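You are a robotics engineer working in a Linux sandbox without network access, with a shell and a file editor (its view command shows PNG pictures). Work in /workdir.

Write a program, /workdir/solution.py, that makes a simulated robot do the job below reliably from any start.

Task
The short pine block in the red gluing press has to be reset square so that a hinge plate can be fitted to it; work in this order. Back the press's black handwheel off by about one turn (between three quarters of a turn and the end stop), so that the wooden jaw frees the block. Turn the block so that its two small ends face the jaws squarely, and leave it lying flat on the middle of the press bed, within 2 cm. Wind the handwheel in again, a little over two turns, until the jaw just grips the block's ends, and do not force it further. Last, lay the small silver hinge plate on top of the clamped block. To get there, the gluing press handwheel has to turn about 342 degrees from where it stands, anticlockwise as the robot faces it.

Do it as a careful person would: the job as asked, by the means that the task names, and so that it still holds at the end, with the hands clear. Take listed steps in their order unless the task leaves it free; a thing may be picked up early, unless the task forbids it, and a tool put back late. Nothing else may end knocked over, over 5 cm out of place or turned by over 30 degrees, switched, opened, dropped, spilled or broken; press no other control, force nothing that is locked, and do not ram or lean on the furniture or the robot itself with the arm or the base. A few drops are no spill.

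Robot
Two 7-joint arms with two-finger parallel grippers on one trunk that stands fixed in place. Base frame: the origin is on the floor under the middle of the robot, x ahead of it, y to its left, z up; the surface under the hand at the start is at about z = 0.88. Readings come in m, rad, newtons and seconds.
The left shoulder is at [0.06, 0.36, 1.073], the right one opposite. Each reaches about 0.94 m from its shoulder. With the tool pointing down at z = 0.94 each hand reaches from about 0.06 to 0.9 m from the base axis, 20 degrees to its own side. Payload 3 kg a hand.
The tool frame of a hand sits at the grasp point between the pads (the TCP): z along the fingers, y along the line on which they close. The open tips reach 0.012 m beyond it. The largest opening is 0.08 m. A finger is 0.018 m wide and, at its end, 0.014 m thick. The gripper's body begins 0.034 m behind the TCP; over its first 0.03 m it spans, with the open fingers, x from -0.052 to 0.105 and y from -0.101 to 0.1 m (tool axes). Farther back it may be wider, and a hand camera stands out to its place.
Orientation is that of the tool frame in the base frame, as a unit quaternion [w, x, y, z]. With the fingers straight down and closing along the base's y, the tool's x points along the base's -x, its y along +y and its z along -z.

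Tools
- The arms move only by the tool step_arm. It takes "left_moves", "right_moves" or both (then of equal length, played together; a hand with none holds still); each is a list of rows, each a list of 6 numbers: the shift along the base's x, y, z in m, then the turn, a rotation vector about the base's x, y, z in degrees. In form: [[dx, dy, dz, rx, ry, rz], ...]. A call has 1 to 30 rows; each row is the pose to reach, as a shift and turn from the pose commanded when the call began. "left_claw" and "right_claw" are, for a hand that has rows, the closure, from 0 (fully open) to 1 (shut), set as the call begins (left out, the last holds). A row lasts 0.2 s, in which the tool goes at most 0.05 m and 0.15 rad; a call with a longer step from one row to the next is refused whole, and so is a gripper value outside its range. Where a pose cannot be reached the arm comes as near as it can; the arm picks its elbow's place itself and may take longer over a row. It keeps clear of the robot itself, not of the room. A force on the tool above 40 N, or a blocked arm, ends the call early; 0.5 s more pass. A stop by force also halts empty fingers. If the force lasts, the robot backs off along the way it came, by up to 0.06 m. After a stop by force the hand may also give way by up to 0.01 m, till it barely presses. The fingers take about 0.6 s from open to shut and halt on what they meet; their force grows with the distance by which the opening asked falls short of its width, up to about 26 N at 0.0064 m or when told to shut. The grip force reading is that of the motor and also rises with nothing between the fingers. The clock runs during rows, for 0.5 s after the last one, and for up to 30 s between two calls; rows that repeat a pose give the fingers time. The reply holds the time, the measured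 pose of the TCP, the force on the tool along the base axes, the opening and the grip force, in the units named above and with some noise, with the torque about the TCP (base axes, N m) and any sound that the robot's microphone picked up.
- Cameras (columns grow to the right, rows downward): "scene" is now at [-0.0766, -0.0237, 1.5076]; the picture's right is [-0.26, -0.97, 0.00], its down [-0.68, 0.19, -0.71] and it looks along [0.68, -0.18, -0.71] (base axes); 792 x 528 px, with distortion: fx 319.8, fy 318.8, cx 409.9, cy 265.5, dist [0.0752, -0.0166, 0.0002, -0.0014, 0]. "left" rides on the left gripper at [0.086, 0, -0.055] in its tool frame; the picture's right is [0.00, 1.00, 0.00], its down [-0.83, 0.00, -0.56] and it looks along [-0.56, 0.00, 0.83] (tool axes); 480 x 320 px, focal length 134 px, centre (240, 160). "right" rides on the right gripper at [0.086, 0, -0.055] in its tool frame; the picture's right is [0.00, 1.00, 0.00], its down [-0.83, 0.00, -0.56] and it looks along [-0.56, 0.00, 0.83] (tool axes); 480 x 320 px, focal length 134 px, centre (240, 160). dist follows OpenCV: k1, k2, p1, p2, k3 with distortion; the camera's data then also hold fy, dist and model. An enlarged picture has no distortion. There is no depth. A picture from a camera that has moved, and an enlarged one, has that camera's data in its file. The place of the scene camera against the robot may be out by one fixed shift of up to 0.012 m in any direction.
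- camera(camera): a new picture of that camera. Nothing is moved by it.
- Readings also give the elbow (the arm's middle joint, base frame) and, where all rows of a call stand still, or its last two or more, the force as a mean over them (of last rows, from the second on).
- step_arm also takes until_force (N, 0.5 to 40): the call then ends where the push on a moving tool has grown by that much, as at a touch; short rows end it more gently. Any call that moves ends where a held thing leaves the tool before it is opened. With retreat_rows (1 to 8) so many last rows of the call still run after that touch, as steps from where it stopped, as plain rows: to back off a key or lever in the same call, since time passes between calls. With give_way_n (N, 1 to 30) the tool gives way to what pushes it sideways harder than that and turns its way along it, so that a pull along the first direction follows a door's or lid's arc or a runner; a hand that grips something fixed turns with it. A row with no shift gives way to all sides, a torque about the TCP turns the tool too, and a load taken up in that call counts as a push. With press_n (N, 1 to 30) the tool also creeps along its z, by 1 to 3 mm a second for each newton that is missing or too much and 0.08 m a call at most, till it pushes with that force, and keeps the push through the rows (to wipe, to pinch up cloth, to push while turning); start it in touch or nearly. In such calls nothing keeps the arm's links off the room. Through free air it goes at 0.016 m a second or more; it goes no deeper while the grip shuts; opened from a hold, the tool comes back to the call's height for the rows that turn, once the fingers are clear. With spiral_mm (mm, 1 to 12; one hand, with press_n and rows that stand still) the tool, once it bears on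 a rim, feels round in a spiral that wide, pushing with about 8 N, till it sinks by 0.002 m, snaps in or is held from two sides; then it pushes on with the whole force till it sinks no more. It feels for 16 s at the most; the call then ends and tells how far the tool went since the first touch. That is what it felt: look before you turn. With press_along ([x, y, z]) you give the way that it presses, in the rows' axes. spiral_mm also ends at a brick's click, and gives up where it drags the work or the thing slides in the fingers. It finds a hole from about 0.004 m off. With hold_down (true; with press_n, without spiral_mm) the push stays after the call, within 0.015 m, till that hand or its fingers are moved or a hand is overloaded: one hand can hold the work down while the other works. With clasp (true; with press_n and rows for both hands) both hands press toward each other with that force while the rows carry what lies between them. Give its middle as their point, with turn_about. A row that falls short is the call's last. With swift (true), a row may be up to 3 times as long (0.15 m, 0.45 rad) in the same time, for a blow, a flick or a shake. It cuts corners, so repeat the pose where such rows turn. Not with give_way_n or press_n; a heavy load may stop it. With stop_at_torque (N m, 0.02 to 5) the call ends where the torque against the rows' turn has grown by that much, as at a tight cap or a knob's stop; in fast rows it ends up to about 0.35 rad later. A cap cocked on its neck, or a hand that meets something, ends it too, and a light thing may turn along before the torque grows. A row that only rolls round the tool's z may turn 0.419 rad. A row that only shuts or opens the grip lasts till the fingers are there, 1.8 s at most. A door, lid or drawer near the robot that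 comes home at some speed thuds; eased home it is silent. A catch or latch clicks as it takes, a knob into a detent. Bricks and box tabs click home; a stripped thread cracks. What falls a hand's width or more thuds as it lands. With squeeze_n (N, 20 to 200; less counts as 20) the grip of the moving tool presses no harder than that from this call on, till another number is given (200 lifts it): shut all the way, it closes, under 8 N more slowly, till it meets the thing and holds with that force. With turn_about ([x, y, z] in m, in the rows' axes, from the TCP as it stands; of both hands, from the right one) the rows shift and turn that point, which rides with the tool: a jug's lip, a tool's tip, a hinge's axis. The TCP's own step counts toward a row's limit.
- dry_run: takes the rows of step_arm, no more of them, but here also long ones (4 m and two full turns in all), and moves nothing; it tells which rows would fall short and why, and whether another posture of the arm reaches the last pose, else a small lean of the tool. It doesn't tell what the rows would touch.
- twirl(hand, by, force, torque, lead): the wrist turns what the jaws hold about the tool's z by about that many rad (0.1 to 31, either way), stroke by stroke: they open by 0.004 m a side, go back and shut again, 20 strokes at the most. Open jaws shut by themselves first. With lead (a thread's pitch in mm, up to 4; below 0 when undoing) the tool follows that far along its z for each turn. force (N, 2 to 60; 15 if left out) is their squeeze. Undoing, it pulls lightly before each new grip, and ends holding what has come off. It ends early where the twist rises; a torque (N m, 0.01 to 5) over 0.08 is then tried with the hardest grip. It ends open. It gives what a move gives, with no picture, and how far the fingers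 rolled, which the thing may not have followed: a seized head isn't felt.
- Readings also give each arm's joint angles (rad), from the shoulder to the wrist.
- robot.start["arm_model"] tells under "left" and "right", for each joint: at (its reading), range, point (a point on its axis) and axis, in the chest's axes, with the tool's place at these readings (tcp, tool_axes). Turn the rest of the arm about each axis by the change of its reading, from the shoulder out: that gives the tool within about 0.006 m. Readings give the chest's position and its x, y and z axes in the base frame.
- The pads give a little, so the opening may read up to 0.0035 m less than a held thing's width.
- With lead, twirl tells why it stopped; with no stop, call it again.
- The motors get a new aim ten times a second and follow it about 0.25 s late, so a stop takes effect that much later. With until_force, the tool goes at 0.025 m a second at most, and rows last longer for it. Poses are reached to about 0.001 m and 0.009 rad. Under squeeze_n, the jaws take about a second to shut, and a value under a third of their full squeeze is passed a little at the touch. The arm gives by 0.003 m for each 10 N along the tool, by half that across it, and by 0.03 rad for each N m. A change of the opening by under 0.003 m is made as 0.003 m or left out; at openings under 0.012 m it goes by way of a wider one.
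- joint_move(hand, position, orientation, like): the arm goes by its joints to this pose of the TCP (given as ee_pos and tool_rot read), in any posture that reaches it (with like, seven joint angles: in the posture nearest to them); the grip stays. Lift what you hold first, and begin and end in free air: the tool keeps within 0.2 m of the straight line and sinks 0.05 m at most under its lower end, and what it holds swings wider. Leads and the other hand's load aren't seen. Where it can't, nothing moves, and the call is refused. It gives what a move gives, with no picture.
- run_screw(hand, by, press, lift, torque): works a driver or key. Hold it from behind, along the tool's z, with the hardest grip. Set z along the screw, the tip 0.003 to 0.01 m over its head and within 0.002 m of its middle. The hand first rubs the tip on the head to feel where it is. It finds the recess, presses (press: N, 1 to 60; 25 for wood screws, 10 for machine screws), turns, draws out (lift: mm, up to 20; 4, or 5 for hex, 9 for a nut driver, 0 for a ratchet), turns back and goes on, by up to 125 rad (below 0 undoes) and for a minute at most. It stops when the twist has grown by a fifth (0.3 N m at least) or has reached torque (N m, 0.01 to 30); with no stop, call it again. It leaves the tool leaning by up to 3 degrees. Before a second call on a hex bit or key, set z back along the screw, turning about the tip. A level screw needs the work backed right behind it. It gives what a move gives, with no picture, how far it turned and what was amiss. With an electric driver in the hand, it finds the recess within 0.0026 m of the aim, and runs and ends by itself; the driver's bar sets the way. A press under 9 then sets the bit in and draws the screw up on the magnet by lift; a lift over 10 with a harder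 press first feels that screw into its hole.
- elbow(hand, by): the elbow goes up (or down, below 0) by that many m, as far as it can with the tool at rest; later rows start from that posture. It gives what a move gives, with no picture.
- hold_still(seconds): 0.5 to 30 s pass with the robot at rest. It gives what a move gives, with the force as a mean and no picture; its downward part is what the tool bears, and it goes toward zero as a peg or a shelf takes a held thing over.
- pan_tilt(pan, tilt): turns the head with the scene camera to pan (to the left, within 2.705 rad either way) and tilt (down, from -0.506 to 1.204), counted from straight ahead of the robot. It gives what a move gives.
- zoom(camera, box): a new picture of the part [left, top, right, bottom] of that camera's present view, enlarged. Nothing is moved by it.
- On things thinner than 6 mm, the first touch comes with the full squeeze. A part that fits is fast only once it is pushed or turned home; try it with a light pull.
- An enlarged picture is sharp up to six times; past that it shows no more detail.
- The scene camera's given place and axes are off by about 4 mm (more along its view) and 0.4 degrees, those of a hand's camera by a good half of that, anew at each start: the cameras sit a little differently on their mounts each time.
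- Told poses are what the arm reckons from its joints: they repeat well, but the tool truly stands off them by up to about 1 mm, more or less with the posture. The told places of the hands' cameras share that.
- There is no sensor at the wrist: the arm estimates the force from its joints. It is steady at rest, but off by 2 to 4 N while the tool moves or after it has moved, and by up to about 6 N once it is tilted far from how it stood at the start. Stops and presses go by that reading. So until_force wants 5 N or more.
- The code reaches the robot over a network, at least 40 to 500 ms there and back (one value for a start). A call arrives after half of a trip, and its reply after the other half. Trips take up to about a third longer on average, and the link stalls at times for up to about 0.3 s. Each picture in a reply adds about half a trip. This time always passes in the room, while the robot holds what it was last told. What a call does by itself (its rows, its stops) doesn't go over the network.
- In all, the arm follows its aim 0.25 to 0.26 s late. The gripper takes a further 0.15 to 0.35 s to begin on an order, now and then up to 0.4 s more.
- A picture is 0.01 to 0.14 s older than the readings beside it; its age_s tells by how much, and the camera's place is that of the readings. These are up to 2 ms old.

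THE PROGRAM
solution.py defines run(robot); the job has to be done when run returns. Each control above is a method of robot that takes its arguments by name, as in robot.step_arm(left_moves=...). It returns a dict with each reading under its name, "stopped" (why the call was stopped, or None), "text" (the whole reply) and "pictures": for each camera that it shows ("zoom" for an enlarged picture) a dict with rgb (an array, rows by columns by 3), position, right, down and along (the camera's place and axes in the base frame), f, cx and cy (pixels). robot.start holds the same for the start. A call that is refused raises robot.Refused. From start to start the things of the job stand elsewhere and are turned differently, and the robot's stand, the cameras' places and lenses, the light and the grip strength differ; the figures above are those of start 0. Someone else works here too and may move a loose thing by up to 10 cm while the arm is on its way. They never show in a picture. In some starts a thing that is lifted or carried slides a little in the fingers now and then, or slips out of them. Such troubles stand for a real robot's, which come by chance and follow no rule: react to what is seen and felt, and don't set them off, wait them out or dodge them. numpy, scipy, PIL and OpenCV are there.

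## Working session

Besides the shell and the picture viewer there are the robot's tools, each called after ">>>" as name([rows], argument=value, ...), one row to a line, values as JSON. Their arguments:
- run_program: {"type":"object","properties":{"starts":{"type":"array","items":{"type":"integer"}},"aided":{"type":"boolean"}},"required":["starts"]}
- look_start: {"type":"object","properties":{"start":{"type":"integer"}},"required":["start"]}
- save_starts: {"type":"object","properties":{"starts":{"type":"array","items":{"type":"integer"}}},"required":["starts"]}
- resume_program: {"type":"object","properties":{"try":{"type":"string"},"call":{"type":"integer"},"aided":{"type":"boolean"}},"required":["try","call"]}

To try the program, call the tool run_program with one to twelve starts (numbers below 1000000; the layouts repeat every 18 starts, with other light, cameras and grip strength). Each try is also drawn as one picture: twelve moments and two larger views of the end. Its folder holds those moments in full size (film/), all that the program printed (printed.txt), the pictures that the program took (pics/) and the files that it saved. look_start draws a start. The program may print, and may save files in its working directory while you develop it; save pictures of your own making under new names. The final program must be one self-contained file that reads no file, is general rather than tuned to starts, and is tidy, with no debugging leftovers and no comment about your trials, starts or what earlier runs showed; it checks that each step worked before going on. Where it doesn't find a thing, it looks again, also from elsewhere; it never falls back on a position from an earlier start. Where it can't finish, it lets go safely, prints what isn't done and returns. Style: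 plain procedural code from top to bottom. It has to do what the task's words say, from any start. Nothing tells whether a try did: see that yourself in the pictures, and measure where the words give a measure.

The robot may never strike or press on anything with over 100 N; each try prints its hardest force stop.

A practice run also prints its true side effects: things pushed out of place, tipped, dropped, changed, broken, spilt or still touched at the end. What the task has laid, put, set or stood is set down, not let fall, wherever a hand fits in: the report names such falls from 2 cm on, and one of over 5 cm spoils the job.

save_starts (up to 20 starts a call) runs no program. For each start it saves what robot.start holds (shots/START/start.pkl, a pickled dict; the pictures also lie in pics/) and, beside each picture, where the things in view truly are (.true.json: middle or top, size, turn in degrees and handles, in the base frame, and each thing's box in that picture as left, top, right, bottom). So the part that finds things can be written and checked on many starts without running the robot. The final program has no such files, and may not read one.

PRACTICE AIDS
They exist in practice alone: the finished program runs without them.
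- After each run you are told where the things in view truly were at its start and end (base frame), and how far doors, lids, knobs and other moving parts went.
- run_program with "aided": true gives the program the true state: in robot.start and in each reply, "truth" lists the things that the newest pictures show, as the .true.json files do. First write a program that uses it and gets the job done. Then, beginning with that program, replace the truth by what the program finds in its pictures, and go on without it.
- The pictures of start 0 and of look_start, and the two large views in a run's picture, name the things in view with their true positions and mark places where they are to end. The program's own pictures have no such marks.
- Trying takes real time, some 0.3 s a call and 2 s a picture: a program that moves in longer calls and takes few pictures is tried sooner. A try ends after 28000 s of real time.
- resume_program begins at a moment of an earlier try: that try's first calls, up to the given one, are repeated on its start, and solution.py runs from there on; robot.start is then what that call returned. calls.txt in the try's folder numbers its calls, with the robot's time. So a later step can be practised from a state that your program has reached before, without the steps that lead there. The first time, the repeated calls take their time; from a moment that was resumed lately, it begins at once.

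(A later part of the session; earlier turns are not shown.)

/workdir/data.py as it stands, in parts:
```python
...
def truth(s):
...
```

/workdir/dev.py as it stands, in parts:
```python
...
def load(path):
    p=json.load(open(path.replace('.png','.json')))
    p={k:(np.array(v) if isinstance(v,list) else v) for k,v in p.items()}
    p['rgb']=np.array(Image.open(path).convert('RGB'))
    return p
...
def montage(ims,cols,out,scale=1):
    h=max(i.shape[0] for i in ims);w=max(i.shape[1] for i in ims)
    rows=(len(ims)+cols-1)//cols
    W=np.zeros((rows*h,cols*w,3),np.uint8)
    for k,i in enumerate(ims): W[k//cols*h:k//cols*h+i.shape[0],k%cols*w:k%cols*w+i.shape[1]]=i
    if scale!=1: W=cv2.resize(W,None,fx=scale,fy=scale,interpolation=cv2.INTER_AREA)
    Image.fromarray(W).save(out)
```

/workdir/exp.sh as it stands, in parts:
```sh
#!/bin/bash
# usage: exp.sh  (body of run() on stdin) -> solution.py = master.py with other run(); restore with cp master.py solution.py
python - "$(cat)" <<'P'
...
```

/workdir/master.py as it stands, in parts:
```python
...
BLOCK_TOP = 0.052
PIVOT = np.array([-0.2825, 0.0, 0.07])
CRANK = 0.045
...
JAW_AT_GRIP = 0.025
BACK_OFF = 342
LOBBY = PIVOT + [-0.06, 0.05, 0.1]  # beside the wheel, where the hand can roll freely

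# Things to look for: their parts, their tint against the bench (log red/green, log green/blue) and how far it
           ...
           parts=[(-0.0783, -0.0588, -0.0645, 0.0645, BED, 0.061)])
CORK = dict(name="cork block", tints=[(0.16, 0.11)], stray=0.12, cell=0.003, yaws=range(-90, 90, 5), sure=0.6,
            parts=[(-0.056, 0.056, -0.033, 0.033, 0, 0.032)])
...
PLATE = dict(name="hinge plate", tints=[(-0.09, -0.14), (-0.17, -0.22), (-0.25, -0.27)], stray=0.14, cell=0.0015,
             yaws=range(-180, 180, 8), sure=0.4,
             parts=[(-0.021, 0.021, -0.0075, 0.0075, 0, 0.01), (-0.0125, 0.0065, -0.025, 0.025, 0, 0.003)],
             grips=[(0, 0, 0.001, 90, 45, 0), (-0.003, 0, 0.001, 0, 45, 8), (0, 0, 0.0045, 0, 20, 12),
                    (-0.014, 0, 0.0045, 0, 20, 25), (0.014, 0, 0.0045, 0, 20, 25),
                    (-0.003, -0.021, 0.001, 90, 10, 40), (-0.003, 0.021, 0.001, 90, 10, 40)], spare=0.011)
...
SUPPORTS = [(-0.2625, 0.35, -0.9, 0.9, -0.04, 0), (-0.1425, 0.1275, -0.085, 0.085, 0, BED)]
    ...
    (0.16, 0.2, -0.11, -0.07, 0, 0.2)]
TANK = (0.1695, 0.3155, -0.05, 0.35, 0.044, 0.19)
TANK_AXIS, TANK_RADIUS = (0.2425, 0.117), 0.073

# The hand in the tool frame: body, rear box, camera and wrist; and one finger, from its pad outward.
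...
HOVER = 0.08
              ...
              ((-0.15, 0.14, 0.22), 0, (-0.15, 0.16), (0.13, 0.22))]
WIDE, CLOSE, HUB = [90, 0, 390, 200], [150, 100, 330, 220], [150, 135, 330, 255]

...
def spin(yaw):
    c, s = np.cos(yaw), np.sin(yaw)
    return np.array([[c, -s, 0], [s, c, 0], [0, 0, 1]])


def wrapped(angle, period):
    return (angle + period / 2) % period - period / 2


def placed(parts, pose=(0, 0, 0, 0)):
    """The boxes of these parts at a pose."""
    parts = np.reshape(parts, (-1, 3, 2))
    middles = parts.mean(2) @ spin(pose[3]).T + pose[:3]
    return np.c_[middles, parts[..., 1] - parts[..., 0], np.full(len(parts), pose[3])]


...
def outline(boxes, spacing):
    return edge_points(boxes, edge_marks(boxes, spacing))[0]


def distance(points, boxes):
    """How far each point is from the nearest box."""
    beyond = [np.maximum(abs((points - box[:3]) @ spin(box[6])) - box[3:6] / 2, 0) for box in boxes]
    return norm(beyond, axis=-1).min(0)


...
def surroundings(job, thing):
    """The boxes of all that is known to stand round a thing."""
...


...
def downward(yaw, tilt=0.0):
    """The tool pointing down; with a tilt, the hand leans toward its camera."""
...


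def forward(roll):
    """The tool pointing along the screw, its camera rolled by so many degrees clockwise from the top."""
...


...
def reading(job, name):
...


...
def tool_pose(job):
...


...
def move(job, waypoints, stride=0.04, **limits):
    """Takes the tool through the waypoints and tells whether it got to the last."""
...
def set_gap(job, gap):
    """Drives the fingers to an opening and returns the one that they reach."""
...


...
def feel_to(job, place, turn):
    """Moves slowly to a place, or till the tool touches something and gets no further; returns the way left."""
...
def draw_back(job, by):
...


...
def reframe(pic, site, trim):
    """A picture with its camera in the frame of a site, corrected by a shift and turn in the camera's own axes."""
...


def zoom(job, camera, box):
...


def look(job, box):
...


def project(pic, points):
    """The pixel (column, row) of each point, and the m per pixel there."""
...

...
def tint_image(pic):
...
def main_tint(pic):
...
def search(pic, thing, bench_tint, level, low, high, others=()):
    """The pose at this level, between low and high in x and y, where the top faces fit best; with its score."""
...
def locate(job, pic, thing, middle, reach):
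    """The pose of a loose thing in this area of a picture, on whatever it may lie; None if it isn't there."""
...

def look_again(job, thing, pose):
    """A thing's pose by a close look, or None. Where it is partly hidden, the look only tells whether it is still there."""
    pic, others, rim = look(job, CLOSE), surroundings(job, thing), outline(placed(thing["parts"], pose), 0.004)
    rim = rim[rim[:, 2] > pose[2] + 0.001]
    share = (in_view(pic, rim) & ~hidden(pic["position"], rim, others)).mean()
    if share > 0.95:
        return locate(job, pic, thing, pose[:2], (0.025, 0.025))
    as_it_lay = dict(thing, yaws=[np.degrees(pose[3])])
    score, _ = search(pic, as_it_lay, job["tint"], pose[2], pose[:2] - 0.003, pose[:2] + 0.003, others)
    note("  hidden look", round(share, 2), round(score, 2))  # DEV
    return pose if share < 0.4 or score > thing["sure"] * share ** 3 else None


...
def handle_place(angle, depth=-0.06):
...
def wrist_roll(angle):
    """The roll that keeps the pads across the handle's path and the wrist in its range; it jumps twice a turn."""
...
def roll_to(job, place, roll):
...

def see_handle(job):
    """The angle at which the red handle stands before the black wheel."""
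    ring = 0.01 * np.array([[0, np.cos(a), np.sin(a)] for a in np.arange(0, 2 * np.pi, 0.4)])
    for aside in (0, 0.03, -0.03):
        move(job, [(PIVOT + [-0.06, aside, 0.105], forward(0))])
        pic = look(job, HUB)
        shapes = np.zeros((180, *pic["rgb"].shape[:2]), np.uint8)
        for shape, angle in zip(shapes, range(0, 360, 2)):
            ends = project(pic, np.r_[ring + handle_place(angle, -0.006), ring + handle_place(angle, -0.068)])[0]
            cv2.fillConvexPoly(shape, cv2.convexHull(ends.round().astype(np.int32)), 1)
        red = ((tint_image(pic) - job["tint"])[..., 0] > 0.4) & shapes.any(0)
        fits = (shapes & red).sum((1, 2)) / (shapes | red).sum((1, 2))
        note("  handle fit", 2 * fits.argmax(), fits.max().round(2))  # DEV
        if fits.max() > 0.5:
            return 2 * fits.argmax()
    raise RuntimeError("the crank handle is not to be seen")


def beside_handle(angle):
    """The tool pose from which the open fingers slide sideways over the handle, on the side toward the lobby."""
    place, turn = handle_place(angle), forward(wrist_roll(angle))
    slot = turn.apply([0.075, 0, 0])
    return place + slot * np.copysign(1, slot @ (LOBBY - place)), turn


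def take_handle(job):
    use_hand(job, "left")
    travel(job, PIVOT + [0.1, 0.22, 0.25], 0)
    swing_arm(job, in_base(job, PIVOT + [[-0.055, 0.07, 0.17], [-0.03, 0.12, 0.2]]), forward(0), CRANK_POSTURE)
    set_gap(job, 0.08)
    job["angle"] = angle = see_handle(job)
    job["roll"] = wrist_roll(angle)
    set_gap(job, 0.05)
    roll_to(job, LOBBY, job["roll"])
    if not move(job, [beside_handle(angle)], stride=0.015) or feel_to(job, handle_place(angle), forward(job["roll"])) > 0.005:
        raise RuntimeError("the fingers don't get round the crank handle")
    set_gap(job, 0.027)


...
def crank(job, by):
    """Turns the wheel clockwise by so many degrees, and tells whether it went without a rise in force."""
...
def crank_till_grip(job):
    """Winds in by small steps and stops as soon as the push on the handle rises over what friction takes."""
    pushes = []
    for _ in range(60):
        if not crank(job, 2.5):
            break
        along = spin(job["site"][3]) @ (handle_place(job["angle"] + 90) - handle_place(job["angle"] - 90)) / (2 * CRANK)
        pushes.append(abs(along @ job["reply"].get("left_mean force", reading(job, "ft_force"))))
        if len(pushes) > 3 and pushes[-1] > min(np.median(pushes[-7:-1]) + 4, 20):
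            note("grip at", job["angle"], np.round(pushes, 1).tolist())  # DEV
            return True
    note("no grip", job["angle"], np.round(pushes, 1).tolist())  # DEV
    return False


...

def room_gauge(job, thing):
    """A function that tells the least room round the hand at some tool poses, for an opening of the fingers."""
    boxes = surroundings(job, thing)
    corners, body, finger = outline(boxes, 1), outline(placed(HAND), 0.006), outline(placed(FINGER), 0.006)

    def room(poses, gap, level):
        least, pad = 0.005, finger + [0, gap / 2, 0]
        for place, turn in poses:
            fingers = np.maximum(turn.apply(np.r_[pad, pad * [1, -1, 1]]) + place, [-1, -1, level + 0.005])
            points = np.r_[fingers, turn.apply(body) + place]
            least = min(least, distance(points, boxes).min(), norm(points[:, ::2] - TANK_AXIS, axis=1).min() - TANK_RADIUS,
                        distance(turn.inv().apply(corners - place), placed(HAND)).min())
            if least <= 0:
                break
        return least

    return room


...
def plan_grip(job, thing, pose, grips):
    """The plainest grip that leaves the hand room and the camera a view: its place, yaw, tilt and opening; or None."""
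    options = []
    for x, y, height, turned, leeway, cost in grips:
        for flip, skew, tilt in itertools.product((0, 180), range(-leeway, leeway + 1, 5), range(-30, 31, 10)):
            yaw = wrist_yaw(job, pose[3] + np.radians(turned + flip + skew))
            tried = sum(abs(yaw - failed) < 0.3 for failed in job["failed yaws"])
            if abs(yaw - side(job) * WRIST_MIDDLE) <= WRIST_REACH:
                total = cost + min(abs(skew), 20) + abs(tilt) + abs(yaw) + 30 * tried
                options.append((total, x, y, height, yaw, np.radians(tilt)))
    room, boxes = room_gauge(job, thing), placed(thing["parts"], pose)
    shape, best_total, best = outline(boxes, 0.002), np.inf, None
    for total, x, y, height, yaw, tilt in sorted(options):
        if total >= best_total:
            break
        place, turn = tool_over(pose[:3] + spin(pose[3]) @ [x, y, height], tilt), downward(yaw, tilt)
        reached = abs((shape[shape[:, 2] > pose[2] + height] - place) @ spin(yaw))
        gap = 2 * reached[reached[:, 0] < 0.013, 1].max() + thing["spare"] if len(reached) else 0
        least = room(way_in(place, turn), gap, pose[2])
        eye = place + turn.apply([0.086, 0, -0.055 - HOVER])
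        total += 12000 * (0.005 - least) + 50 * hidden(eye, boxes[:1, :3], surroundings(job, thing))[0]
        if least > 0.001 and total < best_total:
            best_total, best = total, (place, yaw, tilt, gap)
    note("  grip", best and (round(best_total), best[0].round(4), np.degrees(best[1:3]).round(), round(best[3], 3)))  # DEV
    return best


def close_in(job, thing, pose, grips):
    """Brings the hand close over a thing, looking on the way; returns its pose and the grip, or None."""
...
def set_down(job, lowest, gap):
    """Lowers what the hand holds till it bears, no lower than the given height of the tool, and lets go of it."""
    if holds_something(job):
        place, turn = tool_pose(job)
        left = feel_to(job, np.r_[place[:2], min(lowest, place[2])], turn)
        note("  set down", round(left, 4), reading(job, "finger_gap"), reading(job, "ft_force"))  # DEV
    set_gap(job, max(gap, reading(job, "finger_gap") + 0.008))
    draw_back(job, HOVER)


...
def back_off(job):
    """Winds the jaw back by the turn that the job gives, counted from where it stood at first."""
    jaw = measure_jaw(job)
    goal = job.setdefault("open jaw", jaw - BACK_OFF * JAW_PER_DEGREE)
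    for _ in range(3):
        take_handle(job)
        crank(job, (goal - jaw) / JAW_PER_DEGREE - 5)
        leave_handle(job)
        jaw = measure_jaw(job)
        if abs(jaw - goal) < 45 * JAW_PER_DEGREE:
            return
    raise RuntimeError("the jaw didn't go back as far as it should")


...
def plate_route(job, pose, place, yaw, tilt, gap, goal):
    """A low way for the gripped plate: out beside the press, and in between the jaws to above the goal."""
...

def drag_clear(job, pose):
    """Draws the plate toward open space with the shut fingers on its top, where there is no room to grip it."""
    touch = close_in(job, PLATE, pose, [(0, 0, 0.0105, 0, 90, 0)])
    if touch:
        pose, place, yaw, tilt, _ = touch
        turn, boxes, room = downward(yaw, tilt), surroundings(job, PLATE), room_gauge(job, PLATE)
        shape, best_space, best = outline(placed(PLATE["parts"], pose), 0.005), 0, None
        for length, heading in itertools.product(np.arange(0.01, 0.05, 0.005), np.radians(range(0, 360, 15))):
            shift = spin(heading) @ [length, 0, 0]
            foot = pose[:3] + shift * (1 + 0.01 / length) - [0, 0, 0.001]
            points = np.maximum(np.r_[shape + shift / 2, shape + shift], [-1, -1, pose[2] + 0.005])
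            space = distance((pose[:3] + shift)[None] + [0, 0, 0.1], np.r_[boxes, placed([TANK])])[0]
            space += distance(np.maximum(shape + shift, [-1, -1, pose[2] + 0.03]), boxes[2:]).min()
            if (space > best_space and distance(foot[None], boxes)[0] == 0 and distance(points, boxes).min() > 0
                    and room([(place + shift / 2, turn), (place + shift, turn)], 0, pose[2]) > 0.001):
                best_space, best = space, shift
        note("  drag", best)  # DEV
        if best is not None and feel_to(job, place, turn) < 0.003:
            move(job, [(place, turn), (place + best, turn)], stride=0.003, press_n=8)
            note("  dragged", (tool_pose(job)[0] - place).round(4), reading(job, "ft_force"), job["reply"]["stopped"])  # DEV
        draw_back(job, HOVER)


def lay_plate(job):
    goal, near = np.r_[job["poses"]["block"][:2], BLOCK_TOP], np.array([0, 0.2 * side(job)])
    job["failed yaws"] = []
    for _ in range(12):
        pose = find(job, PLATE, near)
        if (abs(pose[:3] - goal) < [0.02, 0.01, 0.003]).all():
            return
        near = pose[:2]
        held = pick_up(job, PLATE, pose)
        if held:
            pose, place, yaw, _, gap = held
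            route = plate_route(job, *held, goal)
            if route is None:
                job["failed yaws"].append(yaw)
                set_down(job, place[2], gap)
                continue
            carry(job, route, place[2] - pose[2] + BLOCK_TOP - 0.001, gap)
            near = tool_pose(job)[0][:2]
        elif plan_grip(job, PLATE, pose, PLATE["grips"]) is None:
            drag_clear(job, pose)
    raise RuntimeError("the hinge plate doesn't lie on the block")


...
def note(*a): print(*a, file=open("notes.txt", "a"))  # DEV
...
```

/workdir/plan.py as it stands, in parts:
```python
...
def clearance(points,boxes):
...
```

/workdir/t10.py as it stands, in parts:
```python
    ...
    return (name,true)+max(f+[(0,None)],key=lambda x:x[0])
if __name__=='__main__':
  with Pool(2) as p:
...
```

View /workdir/v/a.png

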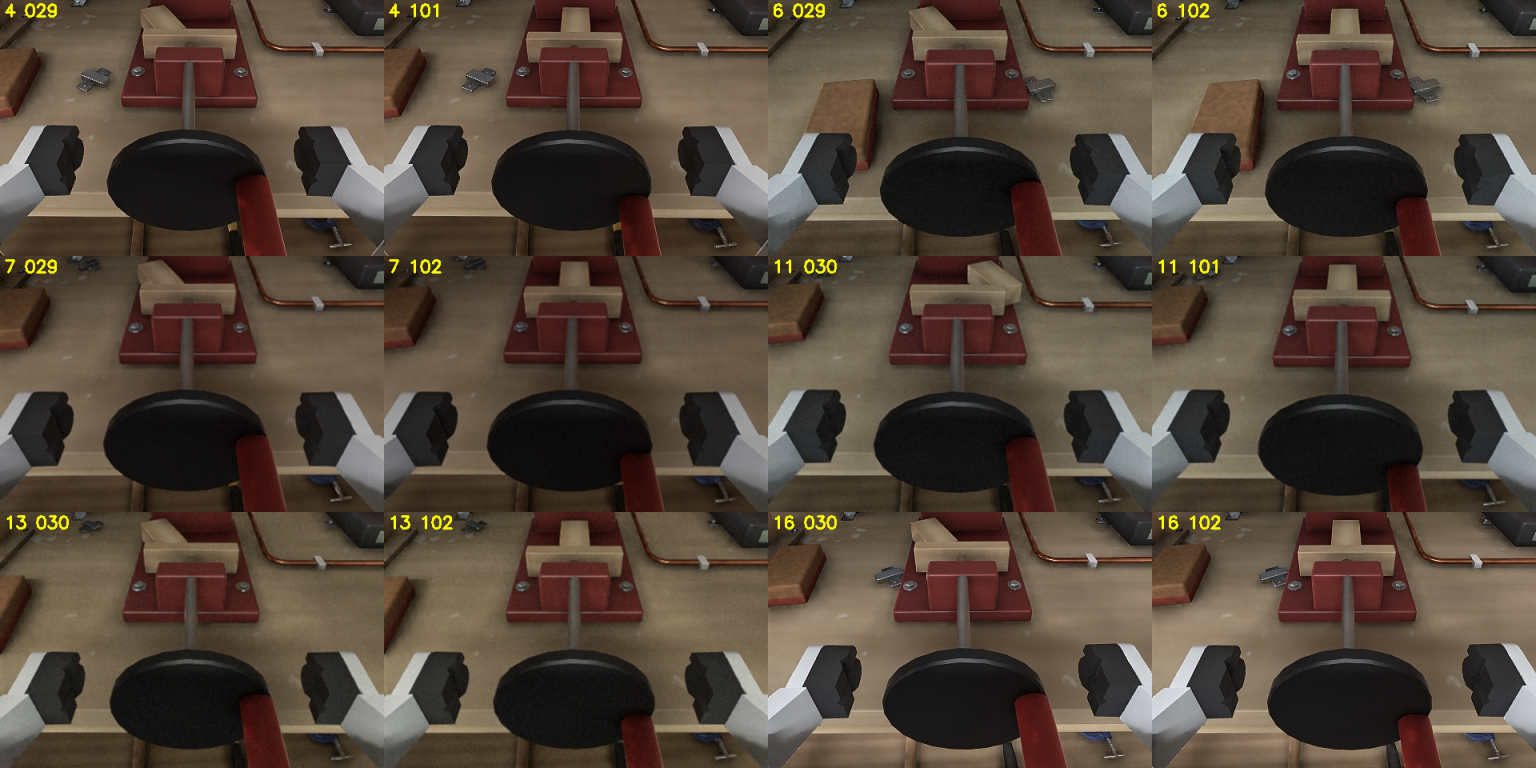

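```bash
cd /workdir && cat > t13.py <<'E'
from data import *
import re
def runinfo(d):
    txt=open(d+'/notes.txt').read()
    m=re.search(r'site \[(.*?)\] \[(.*?)\]',txt,re.S)
    return np.array(m.group(1).split(),float),np.array(m.group(2).split(),float)
D=[]
for s,a2 in ((4,102.2),(6,95.3),(7,96),(11,107.6),(13,103.1),(16,101.7)):
    d=f'runs/018_start{s}';site,trim=runinfo(d)
    fs=sorted(glob.glob(d+'/pics/*zoom.png'));t=main_tint(load(fs[2]))
    zs=[l for l in open(d+'/log.txt') if l.split()[1]=='zoom']
    for f,a in zip([f for f,l in zip(fs,zs) if 'see_handle' in l],(72,a2)): D.append((s,a,reframe(load(f),site,trim),t))
ims=[]
for root,rad,thr in [(-.006,.01,.4),(-.008,.01,.4),(-.01,.01,.4),(-.006,.011,.2),(-.008,.011,.2),(-.006,.01,.15),(-.008,.01,.15)]:
    ring=rad*np.array([[0,np.cos(a),np.sin(a)] for a in np.arange(0,2*np.pi,.4)]);out=[]
    for s,a,pic,t in D:
        A=range(40,140,2)
        shapes=np.zeros((len(A),*pic['rgb'].shape[:2]),np.uint8)
        for shape,angle in zip(shapes,A):
            ends=project(pic,np.r_[ring+handle_place(angle,root),ring+handle_place(angle,-.074)])[0]
            cv2.fillConvexPoly(shape,cv2.convexHull(ends.round().astype(np.int32)),1)
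        red=((tint_image(pic)-t)[...,0]>thr)&shapes.any(0)
        fits=(shapes&red).sum((1,2))/(shapes|red).sum((1,2))
        out.append((round(A[fits.argmax()]-a),round(float(fits.max()),2)))
        if (root,thr)==(-.006,.4):
            im=(pic['rgb']*1.6).clip(0,255).astype(np.uint8)
            cv2.drawContours(im,cv2.findContours(red.astype(np.uint8),0,1)[0],-1,(255,255,0),1)
            cv2.drawContours(im,cv2.findContours(shapes[int((a-40)/2)],0,1)[0],-1,(0,255,0),1)
            for an in range(0,360,5):
                u,v=project(pic,PIVOT+[-.006,.0575*np.cos(np.radians(an)),.0575*np.sin(np.radians(an))])[0];cv2.circle(im,(int(u),int(v)),1,(0,255,255),-1)
            h,w=im.shape[:2];ims.append(im[h//2:,w//5:w*4//5])
    print(root,rad,thr,[o[0] for o in out],min(o[1] for o in out))
montage(ims,3,'v/a.png',1)
E
python t13.py
```

```text
-0.006 0.01 0.4 [12, 4, 4, 3, 8, 4, 16, 4, 12, 5, 14, 6] 0.84
-0.008 0.01 0.4 [8, 4, 4, 3, 2, 2, 18, 6, 10, 5, 12, 6] 0.84
-0.01 0.01 0.4 [-8, 4, -4, -1, -6, 2, -12, 6, -10, 3, 4, 4] 0.84
-0.006 0.011 0.2 [12, 4, 8, 1, 8, 2, 16, 4, 12, 5, 14, 4] 0.84
-0.008 0.011 0.2 [8, 4, 2, 1, 2, 2, 16, 4, 8, 3, 12, 6] 0.87
-0.006 0.01 0.15 [8, 8, 4, 3, 6, 4, 12, 4, 8, 5, 10, 6] 0.8
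-0.008 0.01 0.15 [4, 6, 0, -1, 0, 0, 8, 6, 4, 5, 8, 6] 0.83
```

View /workdir/v/a.png

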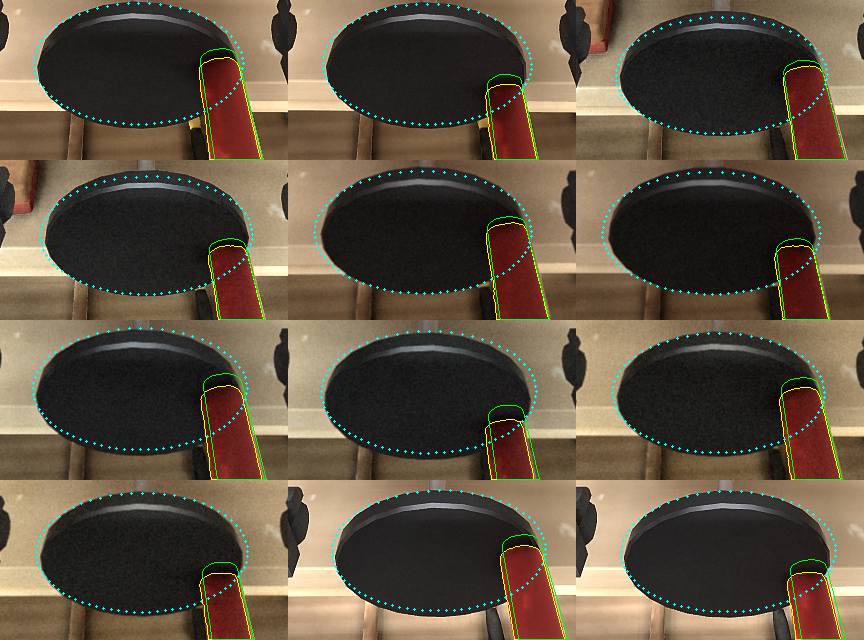

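```bash
cd /workdir && python - <<'E'
s=open('master.py').read()
a=s.index('def see_handle(job):');b=s.index('def beside_handle(angle):')
s=s[:a]+'''def handle_fits(job):
    """How well the red handle before the black wheel fits the hand's view, for each even angle."""
    ring = 0.01 * np.array([[0, np.cos(a), np.sin(a)] for a in np.arange(0, 2 * np.pi, 0.4)])
    pic = look(job, HUB)
    shapes = np.zeros((180, *pic["rgb"].shape[:2]), np.uint8)
    for shape, angle in zip(shapes, range(0, 360, 2)):
        ends = project(pic, np.r_[ring + handle_place(angle, -0.009), ring + handle_place(angle, -0.07)])[0]
        cv2.fillConvexPoly(shape, cv2.convexHull(ends.round().astype(np.int32)), 1)
    red = ((tint_image(pic) - job["tint"])[..., 0] > 0.25) & shapes.any(0)
    note("  handle fit", 2 * ((shapes & red).sum((1, 2)) / (1 + (shapes | red).sum((1, 2)))).argmax(), ((shapes & red).sum((1, 2)) / (1 + (shapes | red).sum((1, 2)))).max().round(2))  # DEV
    return (shapes & red).sum((1, 2)) / (1 + (shapes | red).sum((1, 2)))


def see_handle(job):
    for aside in (0, 0.03, -0.03):
        move(job, [(PIVOT + [-0.06, aside, 0.105], forward(0))])
        fits = handle_fits(job)
        if fits.max() > 0.5:
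            return fits
    raise RuntimeError("the crank handle is not to be seen")


'''+s[b:]
s=s.replace('''    job["angle"] = angle = see_handle(job)
    job["roll"] = wrist_roll(angle)
    set_gap(job, 0.05)
    roll_to(job, LOBBY, job["roll"])
    if not move(job, [beside_handle(angle)], stride=0.015) or feel_to(job, handle_place(angle), forward(job["roll"])) > 0.005:
        raise RuntimeError("the fingers don't get round the crank handle")
''','''    fits = see_handle(job)
    job["angle"] = 2 * fits.argmax()
    job["roll"] = wrist_roll(job["angle"])
    set_gap(job, 0.05)
    roll_to(job, LOBBY, job["roll"])
    beside = move(job, [beside_handle(job["angle"])], stride=0.015)
    job["angle"] = 2 * (fits + 2 * handle_fits(job)).argmax()
    note("  handle at", job["angle"])  # DEV
    if not beside or feel_to(job, handle_place(job["angle"]), forward(job["roll"])) > 0.005:
        raise RuntimeError("the fingers don't get round the crank handle")
''')
s=s.replace("[150, 135, 330, 255]","[165, 160, 315, 260]")
open('master.py','w').write(s)
E
cp master.py solution.py
cat > t14.py <<'E'
from data import *
import sys,time,inspect
from multiprocessing import Pool
S.note=lambda *a:None
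src=inspect.getsource(S.plan_grip)
def one(a):
    s,expr=a
    exec(src.replace('min(abs(skew), 20)',expr),S.__dict__)
    site,P=truth(s)
    job=dict(hand='left' if P['plate'][1]>-.08 else 'right',poses={'jaw':np.array([.025,0,0,0]),'block':np.array([.0125,0,.02,0]),'cork block':P['cork']});job['failed yaws']=[]
    t=time.time();g=S.plan_grip(job,PLATE,P['plate'],PLATE['grips'])
    if g is None: return 'None'
    pl=P['plate'];off=(g[0]-pl[:3])@spin(pl[3])
    return f"off({off[0]*1e3:3.0f},{off[1]*1e3:3.0f}) rel{np.degrees(wrapped(g[1]-pl[3],np.pi)):4.0f} yaw{np.degrees(g[1]):5.0f} tilt{np.degrees(g[2]):4.0f} gap{g[3]*1e3:3.0f} {time.time()-t:.0f}s"
if __name__=='__main__':
    with Pool(2) as p:
        R=[p.map(one,[(s,e) for s in range(18)]) for e in sys.argv[1:]]
    for s in range(18): print(s,' | '.join(r[s] for r in R))
E
python t14.py "min(abs(skew), 20)" "3*abs(skew)"
```

```text
0 off( -3, -0) rel  -0 yaw -105 tilt   0 gap 61 0s | off( -3, -0) rel  -0 yaw -105 tilt   0 gap 61 0s
1 off(  0,  0) rel -90 yaw   11 tilt   0 gap 53 0s | off(  0,  0) rel -90 yaw   11 tilt   0 gap 53 0s
2 off(  0,  0) rel -90 yaw  -74 tilt -10 gap 53 0s | off(  0,  0) rel -90 yaw  -74 tilt -10 gap 53 0s
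3 off(  0,  0) rel  10 yaw   35 tilt   0 gap 30 0s | off(-14, -0) rel   0 yaw   25 tilt   0 gap 26 0s
4 off( -3,  0) rel  -0 yaw -118 tilt   0 gap 61 0s | off( -3,  0) rel  -0 yaw -118 tilt   0 gap 61 0s
5 off(  0,  0) rel -90 yaw  -31 tilt   0 gap 53 0s | off(  0,  0) rel -90 yaw  -31 tilt   0 gap 53 0s
6 off(  0,  0) rel -10 yaw  100 tilt   0 gap 30 0s | off( 14,  0) rel   0 yaw  110 tilt   0 gap 26 0s
7 off(  0,  0) rel  45 yaw    7 tilt  20 gap 64 1s | off(  0,  0) rel  65 yaw   27 tilt  30 gap 55 2s
8 off(  0,  0) rel  90 yaw -128 tilt   0 gap 53 0s | off(  0,  0) rel  90 yaw -128 tilt   0 gap 53 0s
9 off(  0,  0) rel -90 yaw   -1 tilt   0 gap 53 0s | off(  0,  0) rel -90 yaw   -1 tilt   0 gap 53 0s
10 off(  0,  0) rel  45 yaw    5 tilt   0 gap 64 0s | off(  0,  0) rel -90 yaw   50 tilt  20 gap 53 0s
11 off( 14, -0) rel  -5 yaw   49 tilt  30 gap 28 3s | off( 14, -0) rel   0 yaw   54 tilt  30 gap 26 1s
12 off(  0,  0) rel  90 yaw  -79 tilt   0 gap 53 0s | off(  0,  0) rel  90 yaw  -79 tilt   0 gap 53 0s
13 off(  0,  0) rel -50 yaw    2 tilt  10 gap 62 1s | off( -3,  0) rel -15 yaw   37 tilt  30 gap 64 2s
14 off(  0,  0) rel  85 yaw    2 tilt   0 gap 54 0s | off(  0,  0) rel -90 yaw    7 tilt   0 gap 53 0s
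15 off(  0,  0) rel -70 yaw  -52 tilt  20 gap 56 2s | off(  0,  0) rel -70 yaw  -52 tilt  20 gap 56 2s
16 off( 14,  0) rel   0 yaw  -61 tilt  10 gap 26 1s | off( 14,  0) rel   0 yaw  -61 tilt  10 gap 26 0s
17 off(-14, -0) rel  -5 yaw  -11 tilt  10 gap 28 1s | off(  0,  0) rel   0 yaw   -6 tilt  10 gap 26 0s
```

```bash
cd /workdir && python - <<'E'
from dev import *
ims=[]
for s in (4,11,16,7,13):
    d=f'runs/018_start{s}'
    fs=sorted(glob.glob(d+'/pics/*zoom.png'))
    zs=[l for l in open(d+'/log.txt') if l.split()[1]=='zoom']
    on=0
    for f,l in zip(fs,zs):
        on+= 'wind_in' in l
        if 'look_again' in l and on:
            im=cv2.resize(load(f)['rgb'],(480,320));cv2.putText(im,f'{s} '+f.split('/')[-1][:3],(5,20),0,.7,(255,255,0),2);ims.append(im)
montage(ims,5,'v/a.png',.64)
E
```

```text
(no output)
```

View /workdir/v/a.png

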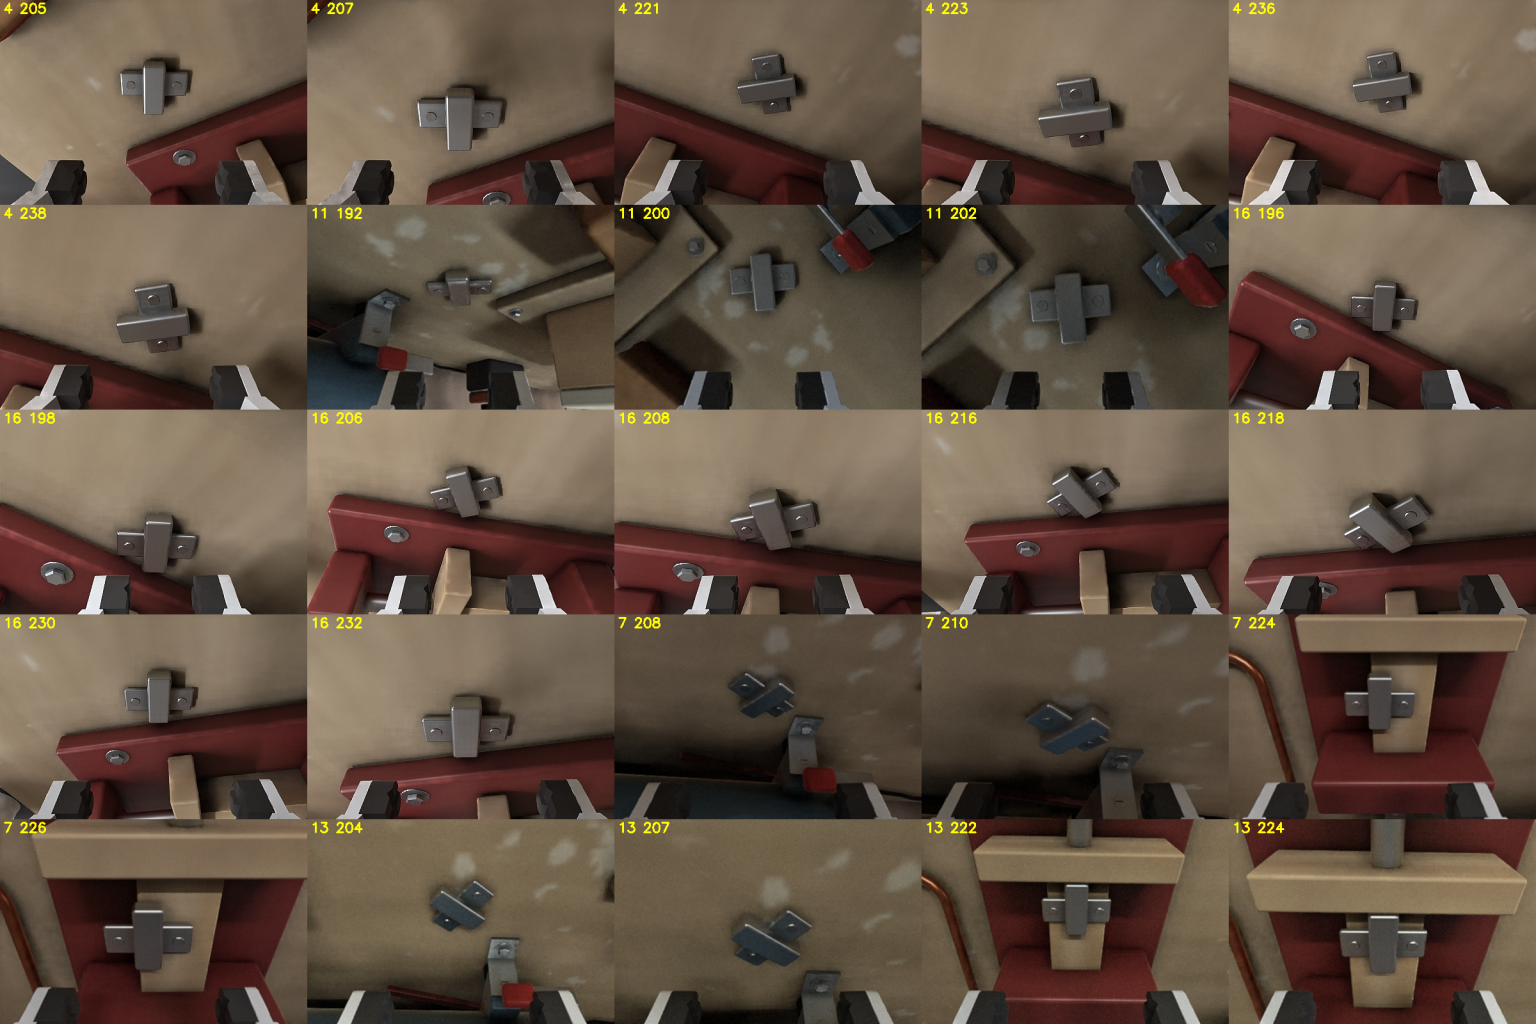

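```bash
cd /workdir && grep -h "grip at" runs/018*/notes.txt runs/015*/notes.txt | sed 's/, / /g' | cut -c1-330; sed -n 150,156p runs/018_start6/log.txt | cut -c1-330
```

```text
grip at 920.9607820130077 [7.1 5.0 5.4 5.4 5.4 4.9 4.6 4.4 3.5 5.6 5.1 6.6 6.0 5.0 6.5 7.8 6.6 6.8 10.2 17.7]
grip at 916.5524430122795 [8.4 8.4 7.9 8.7 8.5 7.4 8.1 9.4 8.5 10.5 9.6 8.9 7.9 8.7 9.6 9.2 7.8 8.0 7.3 7.4 7.2 8.2 8.3 8.5 8.1 8.2 8.8 7.9 9.7 10.5 11.4 13.7]
grip at 918.8204126315003 [5.1 5.0 5.1 5.0 5.3 6.0 4.5 5.2 3.2 4.0 4.0 4.5 5.2 5.2 4.2 4.4 4.9 4.6 5.3 5.1 5.3 7.7 10.2]
grip at 919.9755346402209 [9.7 8.8 8.7 9.3 10.0 9.2 10.5 10.4 10.0 12.1 11.5 11.3 11.2 10.0 13.3 11.3 11.5 11.2 12.0 10.3 10.8 11.1 11.1 11.8 9.4 10.1 10.7 13.4 11.5 11.1 13.2 13.0 16.0 17.9]
grip at 917.4644176904251 [11.3 10.8 9.1 9.8 9.4 9.6 10.0 10.4 9.4 10.8 10.0 10.7 10.5 10.2 9.6 10.0 9.3 9.0 8.4 8.8 8.4 9.7 9.5 11.4 10.9 10.8 9.5 9.8 8.8 7.6 8.1 7.8 7.3 7.1 8.6 8.9 8.7 8.6 9.3 10.3 9.1 9.7 10.5 13.5]
grip at 921.7414079424998 [6.0 6.0 5.7 5.3 6.1 6.3 7.3 6.0 6.1 4.9 4.7 4.8 5.1 5.7 7.1 7.0 5.4 5.6 7.5 9.6 9.0 8.4 8.8 9.6 9.6 8.6 7.8 8.9 9.9 10.8 10.7 11.4 12.3 13.6 18.3]
grip at 920.5153148315914 [10.8 10.1 8.8 10.1 8.7 7.4 7.9 8.8 8.5 8.1 10.5 9.6 9.6 9.4 11.4 10.9 10.9 11.8 11.9 10.4 10.4 10.8 9.9 9.7 9.2 12.8 17.4]
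grip at 918.2301647335831 [3.3 4.2 5.2 5.3 5.4 4.6 4.6 3.4 3.3 2.3 3.3 2.8 2.9 3.5 3.6 4.2 4.7 4.3 3.5 4.6 3.8 4.9 6.1 6.7 8.1 10.6]
grip at 921.9791628981559 [10.4 10.6 11.2 11.1 10.9 10.5 11.0 9.2 9.3 9.8 9.7 10.9 10.8 11.3 10.9 9.6 8.5 10.1 9.6 9.1 10.2 10.0 8.2 9.7 11.0 11.9 13.4 17.7]
grip at 918.7842535756347 [5.7 6.3 6.4 6.8 5.6 5.4 4.0 3.7 5.3 5.8 7.8 7.3 7.1 8.6 7.4 7.3 5.6 6.1 6.8 6.7 7.1 8.6 6.9 8.2 8.3 8.3 8.6 8.6 9.4 9.6 9.8 11.5 14.9]
150 step_arm move<crank<crank_till_grip<wind_in [-0.0, 0.0017, -0.0007, 2.4148, 0.1144, 0.0987] | l [0.2207, -0.1136, 0.9072] F [-2.4, -5.6, 4.2] gap 0.0276 2.9 q [1.306, 0.525, 0.38, 2.262, -1.578, 1.772, -0.072]  []
151 step_arm move<crank<crank_till_grip<wind_in [-0.0001, 0.0019, -0.0007, 2.5431, 0.0775, -0.1398] | l [0.2207, -0.1116, 0.9066] F [-2.3, -6.7, 5.7] gap 0.0279 3.2 q [1.304, 0.518, 0.382, 2.274, -1.581, 1.763, -0.106]  []
152 step_arm move<crank<crank_till_grip<wind_in [-0.0001, 0.0018, -0.0005, 2.8302, -0.2007, 0.3003] | l [0.2204, -0.1101, 0.9064] F [-1.0, -6.5, 6.8] gap 0.0279 3.5 q [1.306, 0.524, 0.382, 2.272, -1.574, 1.772, -0.152]  []
153 step_arm move<crank<crank_till_grip<wind_in [0.0002, 0.0022, -0.0007, 2.5466, 0.1515, -0.2241] | l [0.2209, -0.1074, 0.9051] F [-2.0, -5.9, 5.5] gap 0.0276 2.6 q [1.3, 0.515, 0.384, 2.285, -1.576, 1.759, -0.197]  []
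154 step_arm move<crank<crank_till_grip<wind_in [-0.0003, 0.0015, 0.0003, 2.2806, -0.3909, 0.14] | l [0.2208, -0.1064, 0.9052] F [-0.9, -6.6, 4.0] gap 0.0276 3.0 q [1.304, 0.518, 0.382, 2.285, -1.576, 1.77, -0.234]  []
155 step_arm move<crank<crank_till_grip<wind_in [-0.0002, 0.0024, -0.0, 2.4255, 0.0854, 0.0292] | l [0.2209, -0.1042, 0.9049] F [-0.8, -8.3, 4.1] gap 0.0279 3.5 q [1.302, 0.513, 0.384, 2.292, -1.573, 1.766, -0.272]  []
156 step_arm move<crank<crank_till_grip<wind_in [-0.0003, 0.0022, 0.0001, 2.4892, -0.0838, -0.1274] | l [0.2208, -0.1017, 0.9045] F [0.0, -8.6, 2.1] gap 0.0279 3.5 q [1.302, 0.51, 0.384, 2.3, -1.574, 1.766, -0.314]  []
```

```bash
cd /workdir && python - <<'E'
s=open('master.py').read()
def rep(a,b):
    global s
    assert s.count(a)==1,(s.count(a),a)
    s=s.replace(a,b)
rep('''    """A thing's pose by a close look, or None. Where it is partly hidden, the look only tells whether it is still there."""
''','''    """A thing's pose by a close look, or None. A poor view only tells whether the thing is still there."""
''')
rep('''    if share > 0.95:
        return locate(job, pic, thing, pose[:2], (0.025, 0.025))
''','''    found = locate(job, pic, thing, pose[:2], (0.025, 0.025)) if share > 0.95 else None
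    if found is not None:
        return found
''')
rep('''score > thing["sure"] * share ** 3 else''','''score > 0.5 * thing["sure"] * share ** 3 else''')
rep('''cost + min(abs(skew), 20) + abs(tilt)''','''cost + 3 * abs(skew) + abs(tilt)''')
rep('''    """Winds in by small steps and stops as soon as the push on the handle rises over what friction takes."""
    pushes = []
    for _ in range(60):
        if not crank(job, 2.5):
            break
        along = spin(job["site"][3]) @ (handle_place(job["angle"] + 90) - handle_place(job["angle"] - 90)) / (2 * CRANK)
        pushes.append(abs(along @ job["reply"].get("left_mean force", reading(job, "ft_force"))))
        if len(pushes) > 3 and pushes[-1] > min(np.median(pushes[-7:-1]) + 4, 20):
''','''    """Winds in by small steps, and stops as soon as the push on the handle rises over what friction takes."""
    pushes = []
    for _ in range(100):
        if not crank(job, 1.5):
            break
        along = spin(job["site"][3]) @ (handle_place(job["angle"] + 90, 0) - PIVOT) / CRANK
        pushes.append(abs(along @ reading(job, "mean force")))
        if len(pushes) > 2 and pushes[-1] > np.median(pushes[-14:-2]) + 5.5:
''')
rep('''JAW_PER_DEGREE - 5)''','''JAW_PER_DEGREE - CAGE_SLACK)''')
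rep('''BACK_OFF = 342
''','''BACK_OFF = 342
CAGE_SLACK = 5
''')
rep('''< [0.02, 0.01, 0.003]''','''< [0.015, 0.01, 0.003]''')
rep('''        left = feel_to(job, np.r_[place[:2], min(lowest, place[2])], turn)
        note("  set down", round(left, 4), reading''','''        feel_to(job, np.r_[place[:2], min(lowest, place[2])], turn)
        note("  set down", round(tool_pose(job)[0][2] - lowest, 4), reading''')
rep('''TANK = (0.1695, 0.3155, -0.05, 0.35, 0.044, 0.19)
TANK_AXIS, TANK_RADIUS = (0.2425, 0.117), 0.073
''','''TANK_AXIS, TANK_RADIUS = (0.2425, 0.117), 0.073  # the compressor's tank lies along y
''')
rep('''def room_gauge(job, thing):''','''def clearance(points, boxes):
    """The least distance of some points from these boxes and from the tank."""
    return min(distance(points, boxes).min(), norm(points[:, ::2] - TANK_AXIS, axis=1).min() - TANK_RADIUS)


def room_gauge(job, thing):''')
rep('''            points = np.r_[fingers, turn.apply(body) + place]
            least = min(least, distance(points, boxes).min(), norm(points[:, ::2] - TANK_AXIS, axis=1).min() - TANK_RADIUS,
''','''            least = min(least, clearance(np.r_[fingers, turn.apply(body) + place], boxes),
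''')
a=s.index('def drag_clear(job, pose):');b=s.index('def lay_plate(job):')
s=s[:a]+'''def plan_drag(job, pose, place, turn):
    """The shift on its support that takes the plate, and the fingers on it, to the most open space; or None."""
    boxes, room = surroundings(job, PLATE), room_gauge(job, PLATE)
    shape = np.maximum(outline(placed(PLATE["parts"], pose), 0.005), [-1, -1, pose[2] + 0.005])
    best_space, best = 0, None
    for length, heading in itertools.product(np.arange(0.01, 0.05, 0.005), np.radians(range(0, 360, 15))):
        shift = spin(heading) @ [length, 0, 0]
        foot = pose[:3] + shift * (1 + 0.01 / length) - [0, 0, 0.001]
        space = sum(clearance(shape + shift + [0, 0, up], boxes[len(SUPPORTS):]) for up in (0, 0.08))
        if (space > best_space and distance(foot[None], boxes)[0] == 0
                and clearance(np.r_[shape + shift / 2, shape + shift], boxes) > 0
                and room([(place + shift / 2, turn), (place + shift, turn)], 0, pose[2]) > 0.001):
            best_space, best = space, shift
    note("  drag", best)  # DEV
    return best


def drag_clear(job, pose):
    """Draws the plate toward open space with the shut fingers on its top, where there is no room to grip it."""
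    touch = close_in(job, PLATE, pose, [(0, 0, 0.0105, 0, 90, 0)])
    if touch:
        pose, place, yaw, tilt, _ = touch
        turn = downward(yaw, tilt)
        shift = plan_drag(job, pose, place, turn)
        if shift is not None and feel_to(job, place, turn) < 0.003:
            move(job, [(place, turn), (place + shift, turn)], stride=0.003, press_n=8)
            note("  dragged", (tool_pose(job)[0] - place).round(4), reading(job, "ft_force"), job["reply"]["stopped"])  # DEV
        draw_back(job, HOVER)


'''+s[b:]
open('master.py','w').write(s)
E
cp master.py solution.py
cat > t15.py <<'E'
# planner statistics for displaced plates
from data import *
import sys,time,pickle
from multiprocessing import Pool
S.note=lambda *a:None
def one(k):
    rng=np.random.default_rng(k);s=k%18
    site,P=truth(s)
    job=dict(hand='left',poses={'jaw':np.array([.025,0,0,0]),'block':np.array([.0125,0,.02,0]),'cork block':P['cork']});job['failed yaws']=[]
    boxes=surroundings(job,PLATE)
    while True:
        pl=P['plate']+np.r_[spin(rng.uniform(0,6.28))@[rng.uniform(.03,.1),0,0],rng.uniform(-.5,.5)]
        if pl[0]>-.24 and clearance(np.maximum(outline(placed(PLATE['parts'],pl),.004),[-1,-1,.006]),boxes)>.003: break
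    if pl[1]<-.08: job['hand']='right'
    g=plan_grip(job,PLATE,pl,PLATE['grips'])
    if g is None:
        t=plan_grip(job,PLATE,pl,[(0,0,.0105,0,90,0)])
        if t is None: return s,pl,'untouchable'
        sh=plan_drag(job,pl,t[0],downward(t[1],t[2]))
        if sh is None: return s,pl,'nodrag'
        g=plan_grip(job,PLATE,pl+np.r_[sh,0],PLATE['grips'])
        return s,pl,'drag ok' if g else 'drag again'
    r=plate_route(job,pl,*g,np.array([.0125,0,BLOCK_TOP]))
    return s,pl,'ok' if r else 'noroute'
if __name__=='__main__':
    with Pool(2) as p: R=p.map(one,range(144),1)
    from collections import Counter
    print(Counter(r[2] for r in R))
    for r in R:
        if r[2]!='ok': print(r[0],r[1].round(3).tolist(),r[2])
E
time python t15.py
```

```text
Counter({'ok': 124, 'untouchable': 19, 'drag ok': 1})
8 [-0.203, 0.037, 0.0, -0.772] untouchable
11 [0.149, 0.309, 0.0, -2.098] untouchable
13 [0.178, 0.131, 0.0, -1.923] untouchable
15 [0.156, 0.144, 0.0, -0.04] untouchable
10 [0.146, 0.12, 0.0, -0.432] untouchable
11 [0.167, 0.282, 0.0, -2.18] untouchable
17 [0.183, 0.18, 0.0, -0.442] untouchable
11 [0.168, 0.281, 0.0, -2.324] untouchable
12 [0.112, 0.142, 0.0, -0.235] untouchable
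15 [0.167, 0.106, 0.0, -0.174] untouchable
7 [0.162, 0.184, 0.0, 2.901] untouchable
10 [0.181, 0.192, 0.0, -0.98] untouchable
3 [0.147, 0.139, 0.0, -2.746] untouchable
8 [-0.183, 0.082, 0.0, -0.878] drag ok
10 [0.128, 0.132, 0.0, -0.909] untouchable
14 [0.114, 0.111, 0.0, -1.733] untouchable
7 [0.11, 0.132, 0.0, 2.523] untouchable
10 [0.178, 0.153, 0.0, -0.921] untouchable
11 [0.156, 0.327, 0.0, -2.675] untouchable
7 [0.197, 0.191, 0.0, 2.339] untouchable
real	1m17.322s
user	2m5.933s
sys	0m25.879s
```

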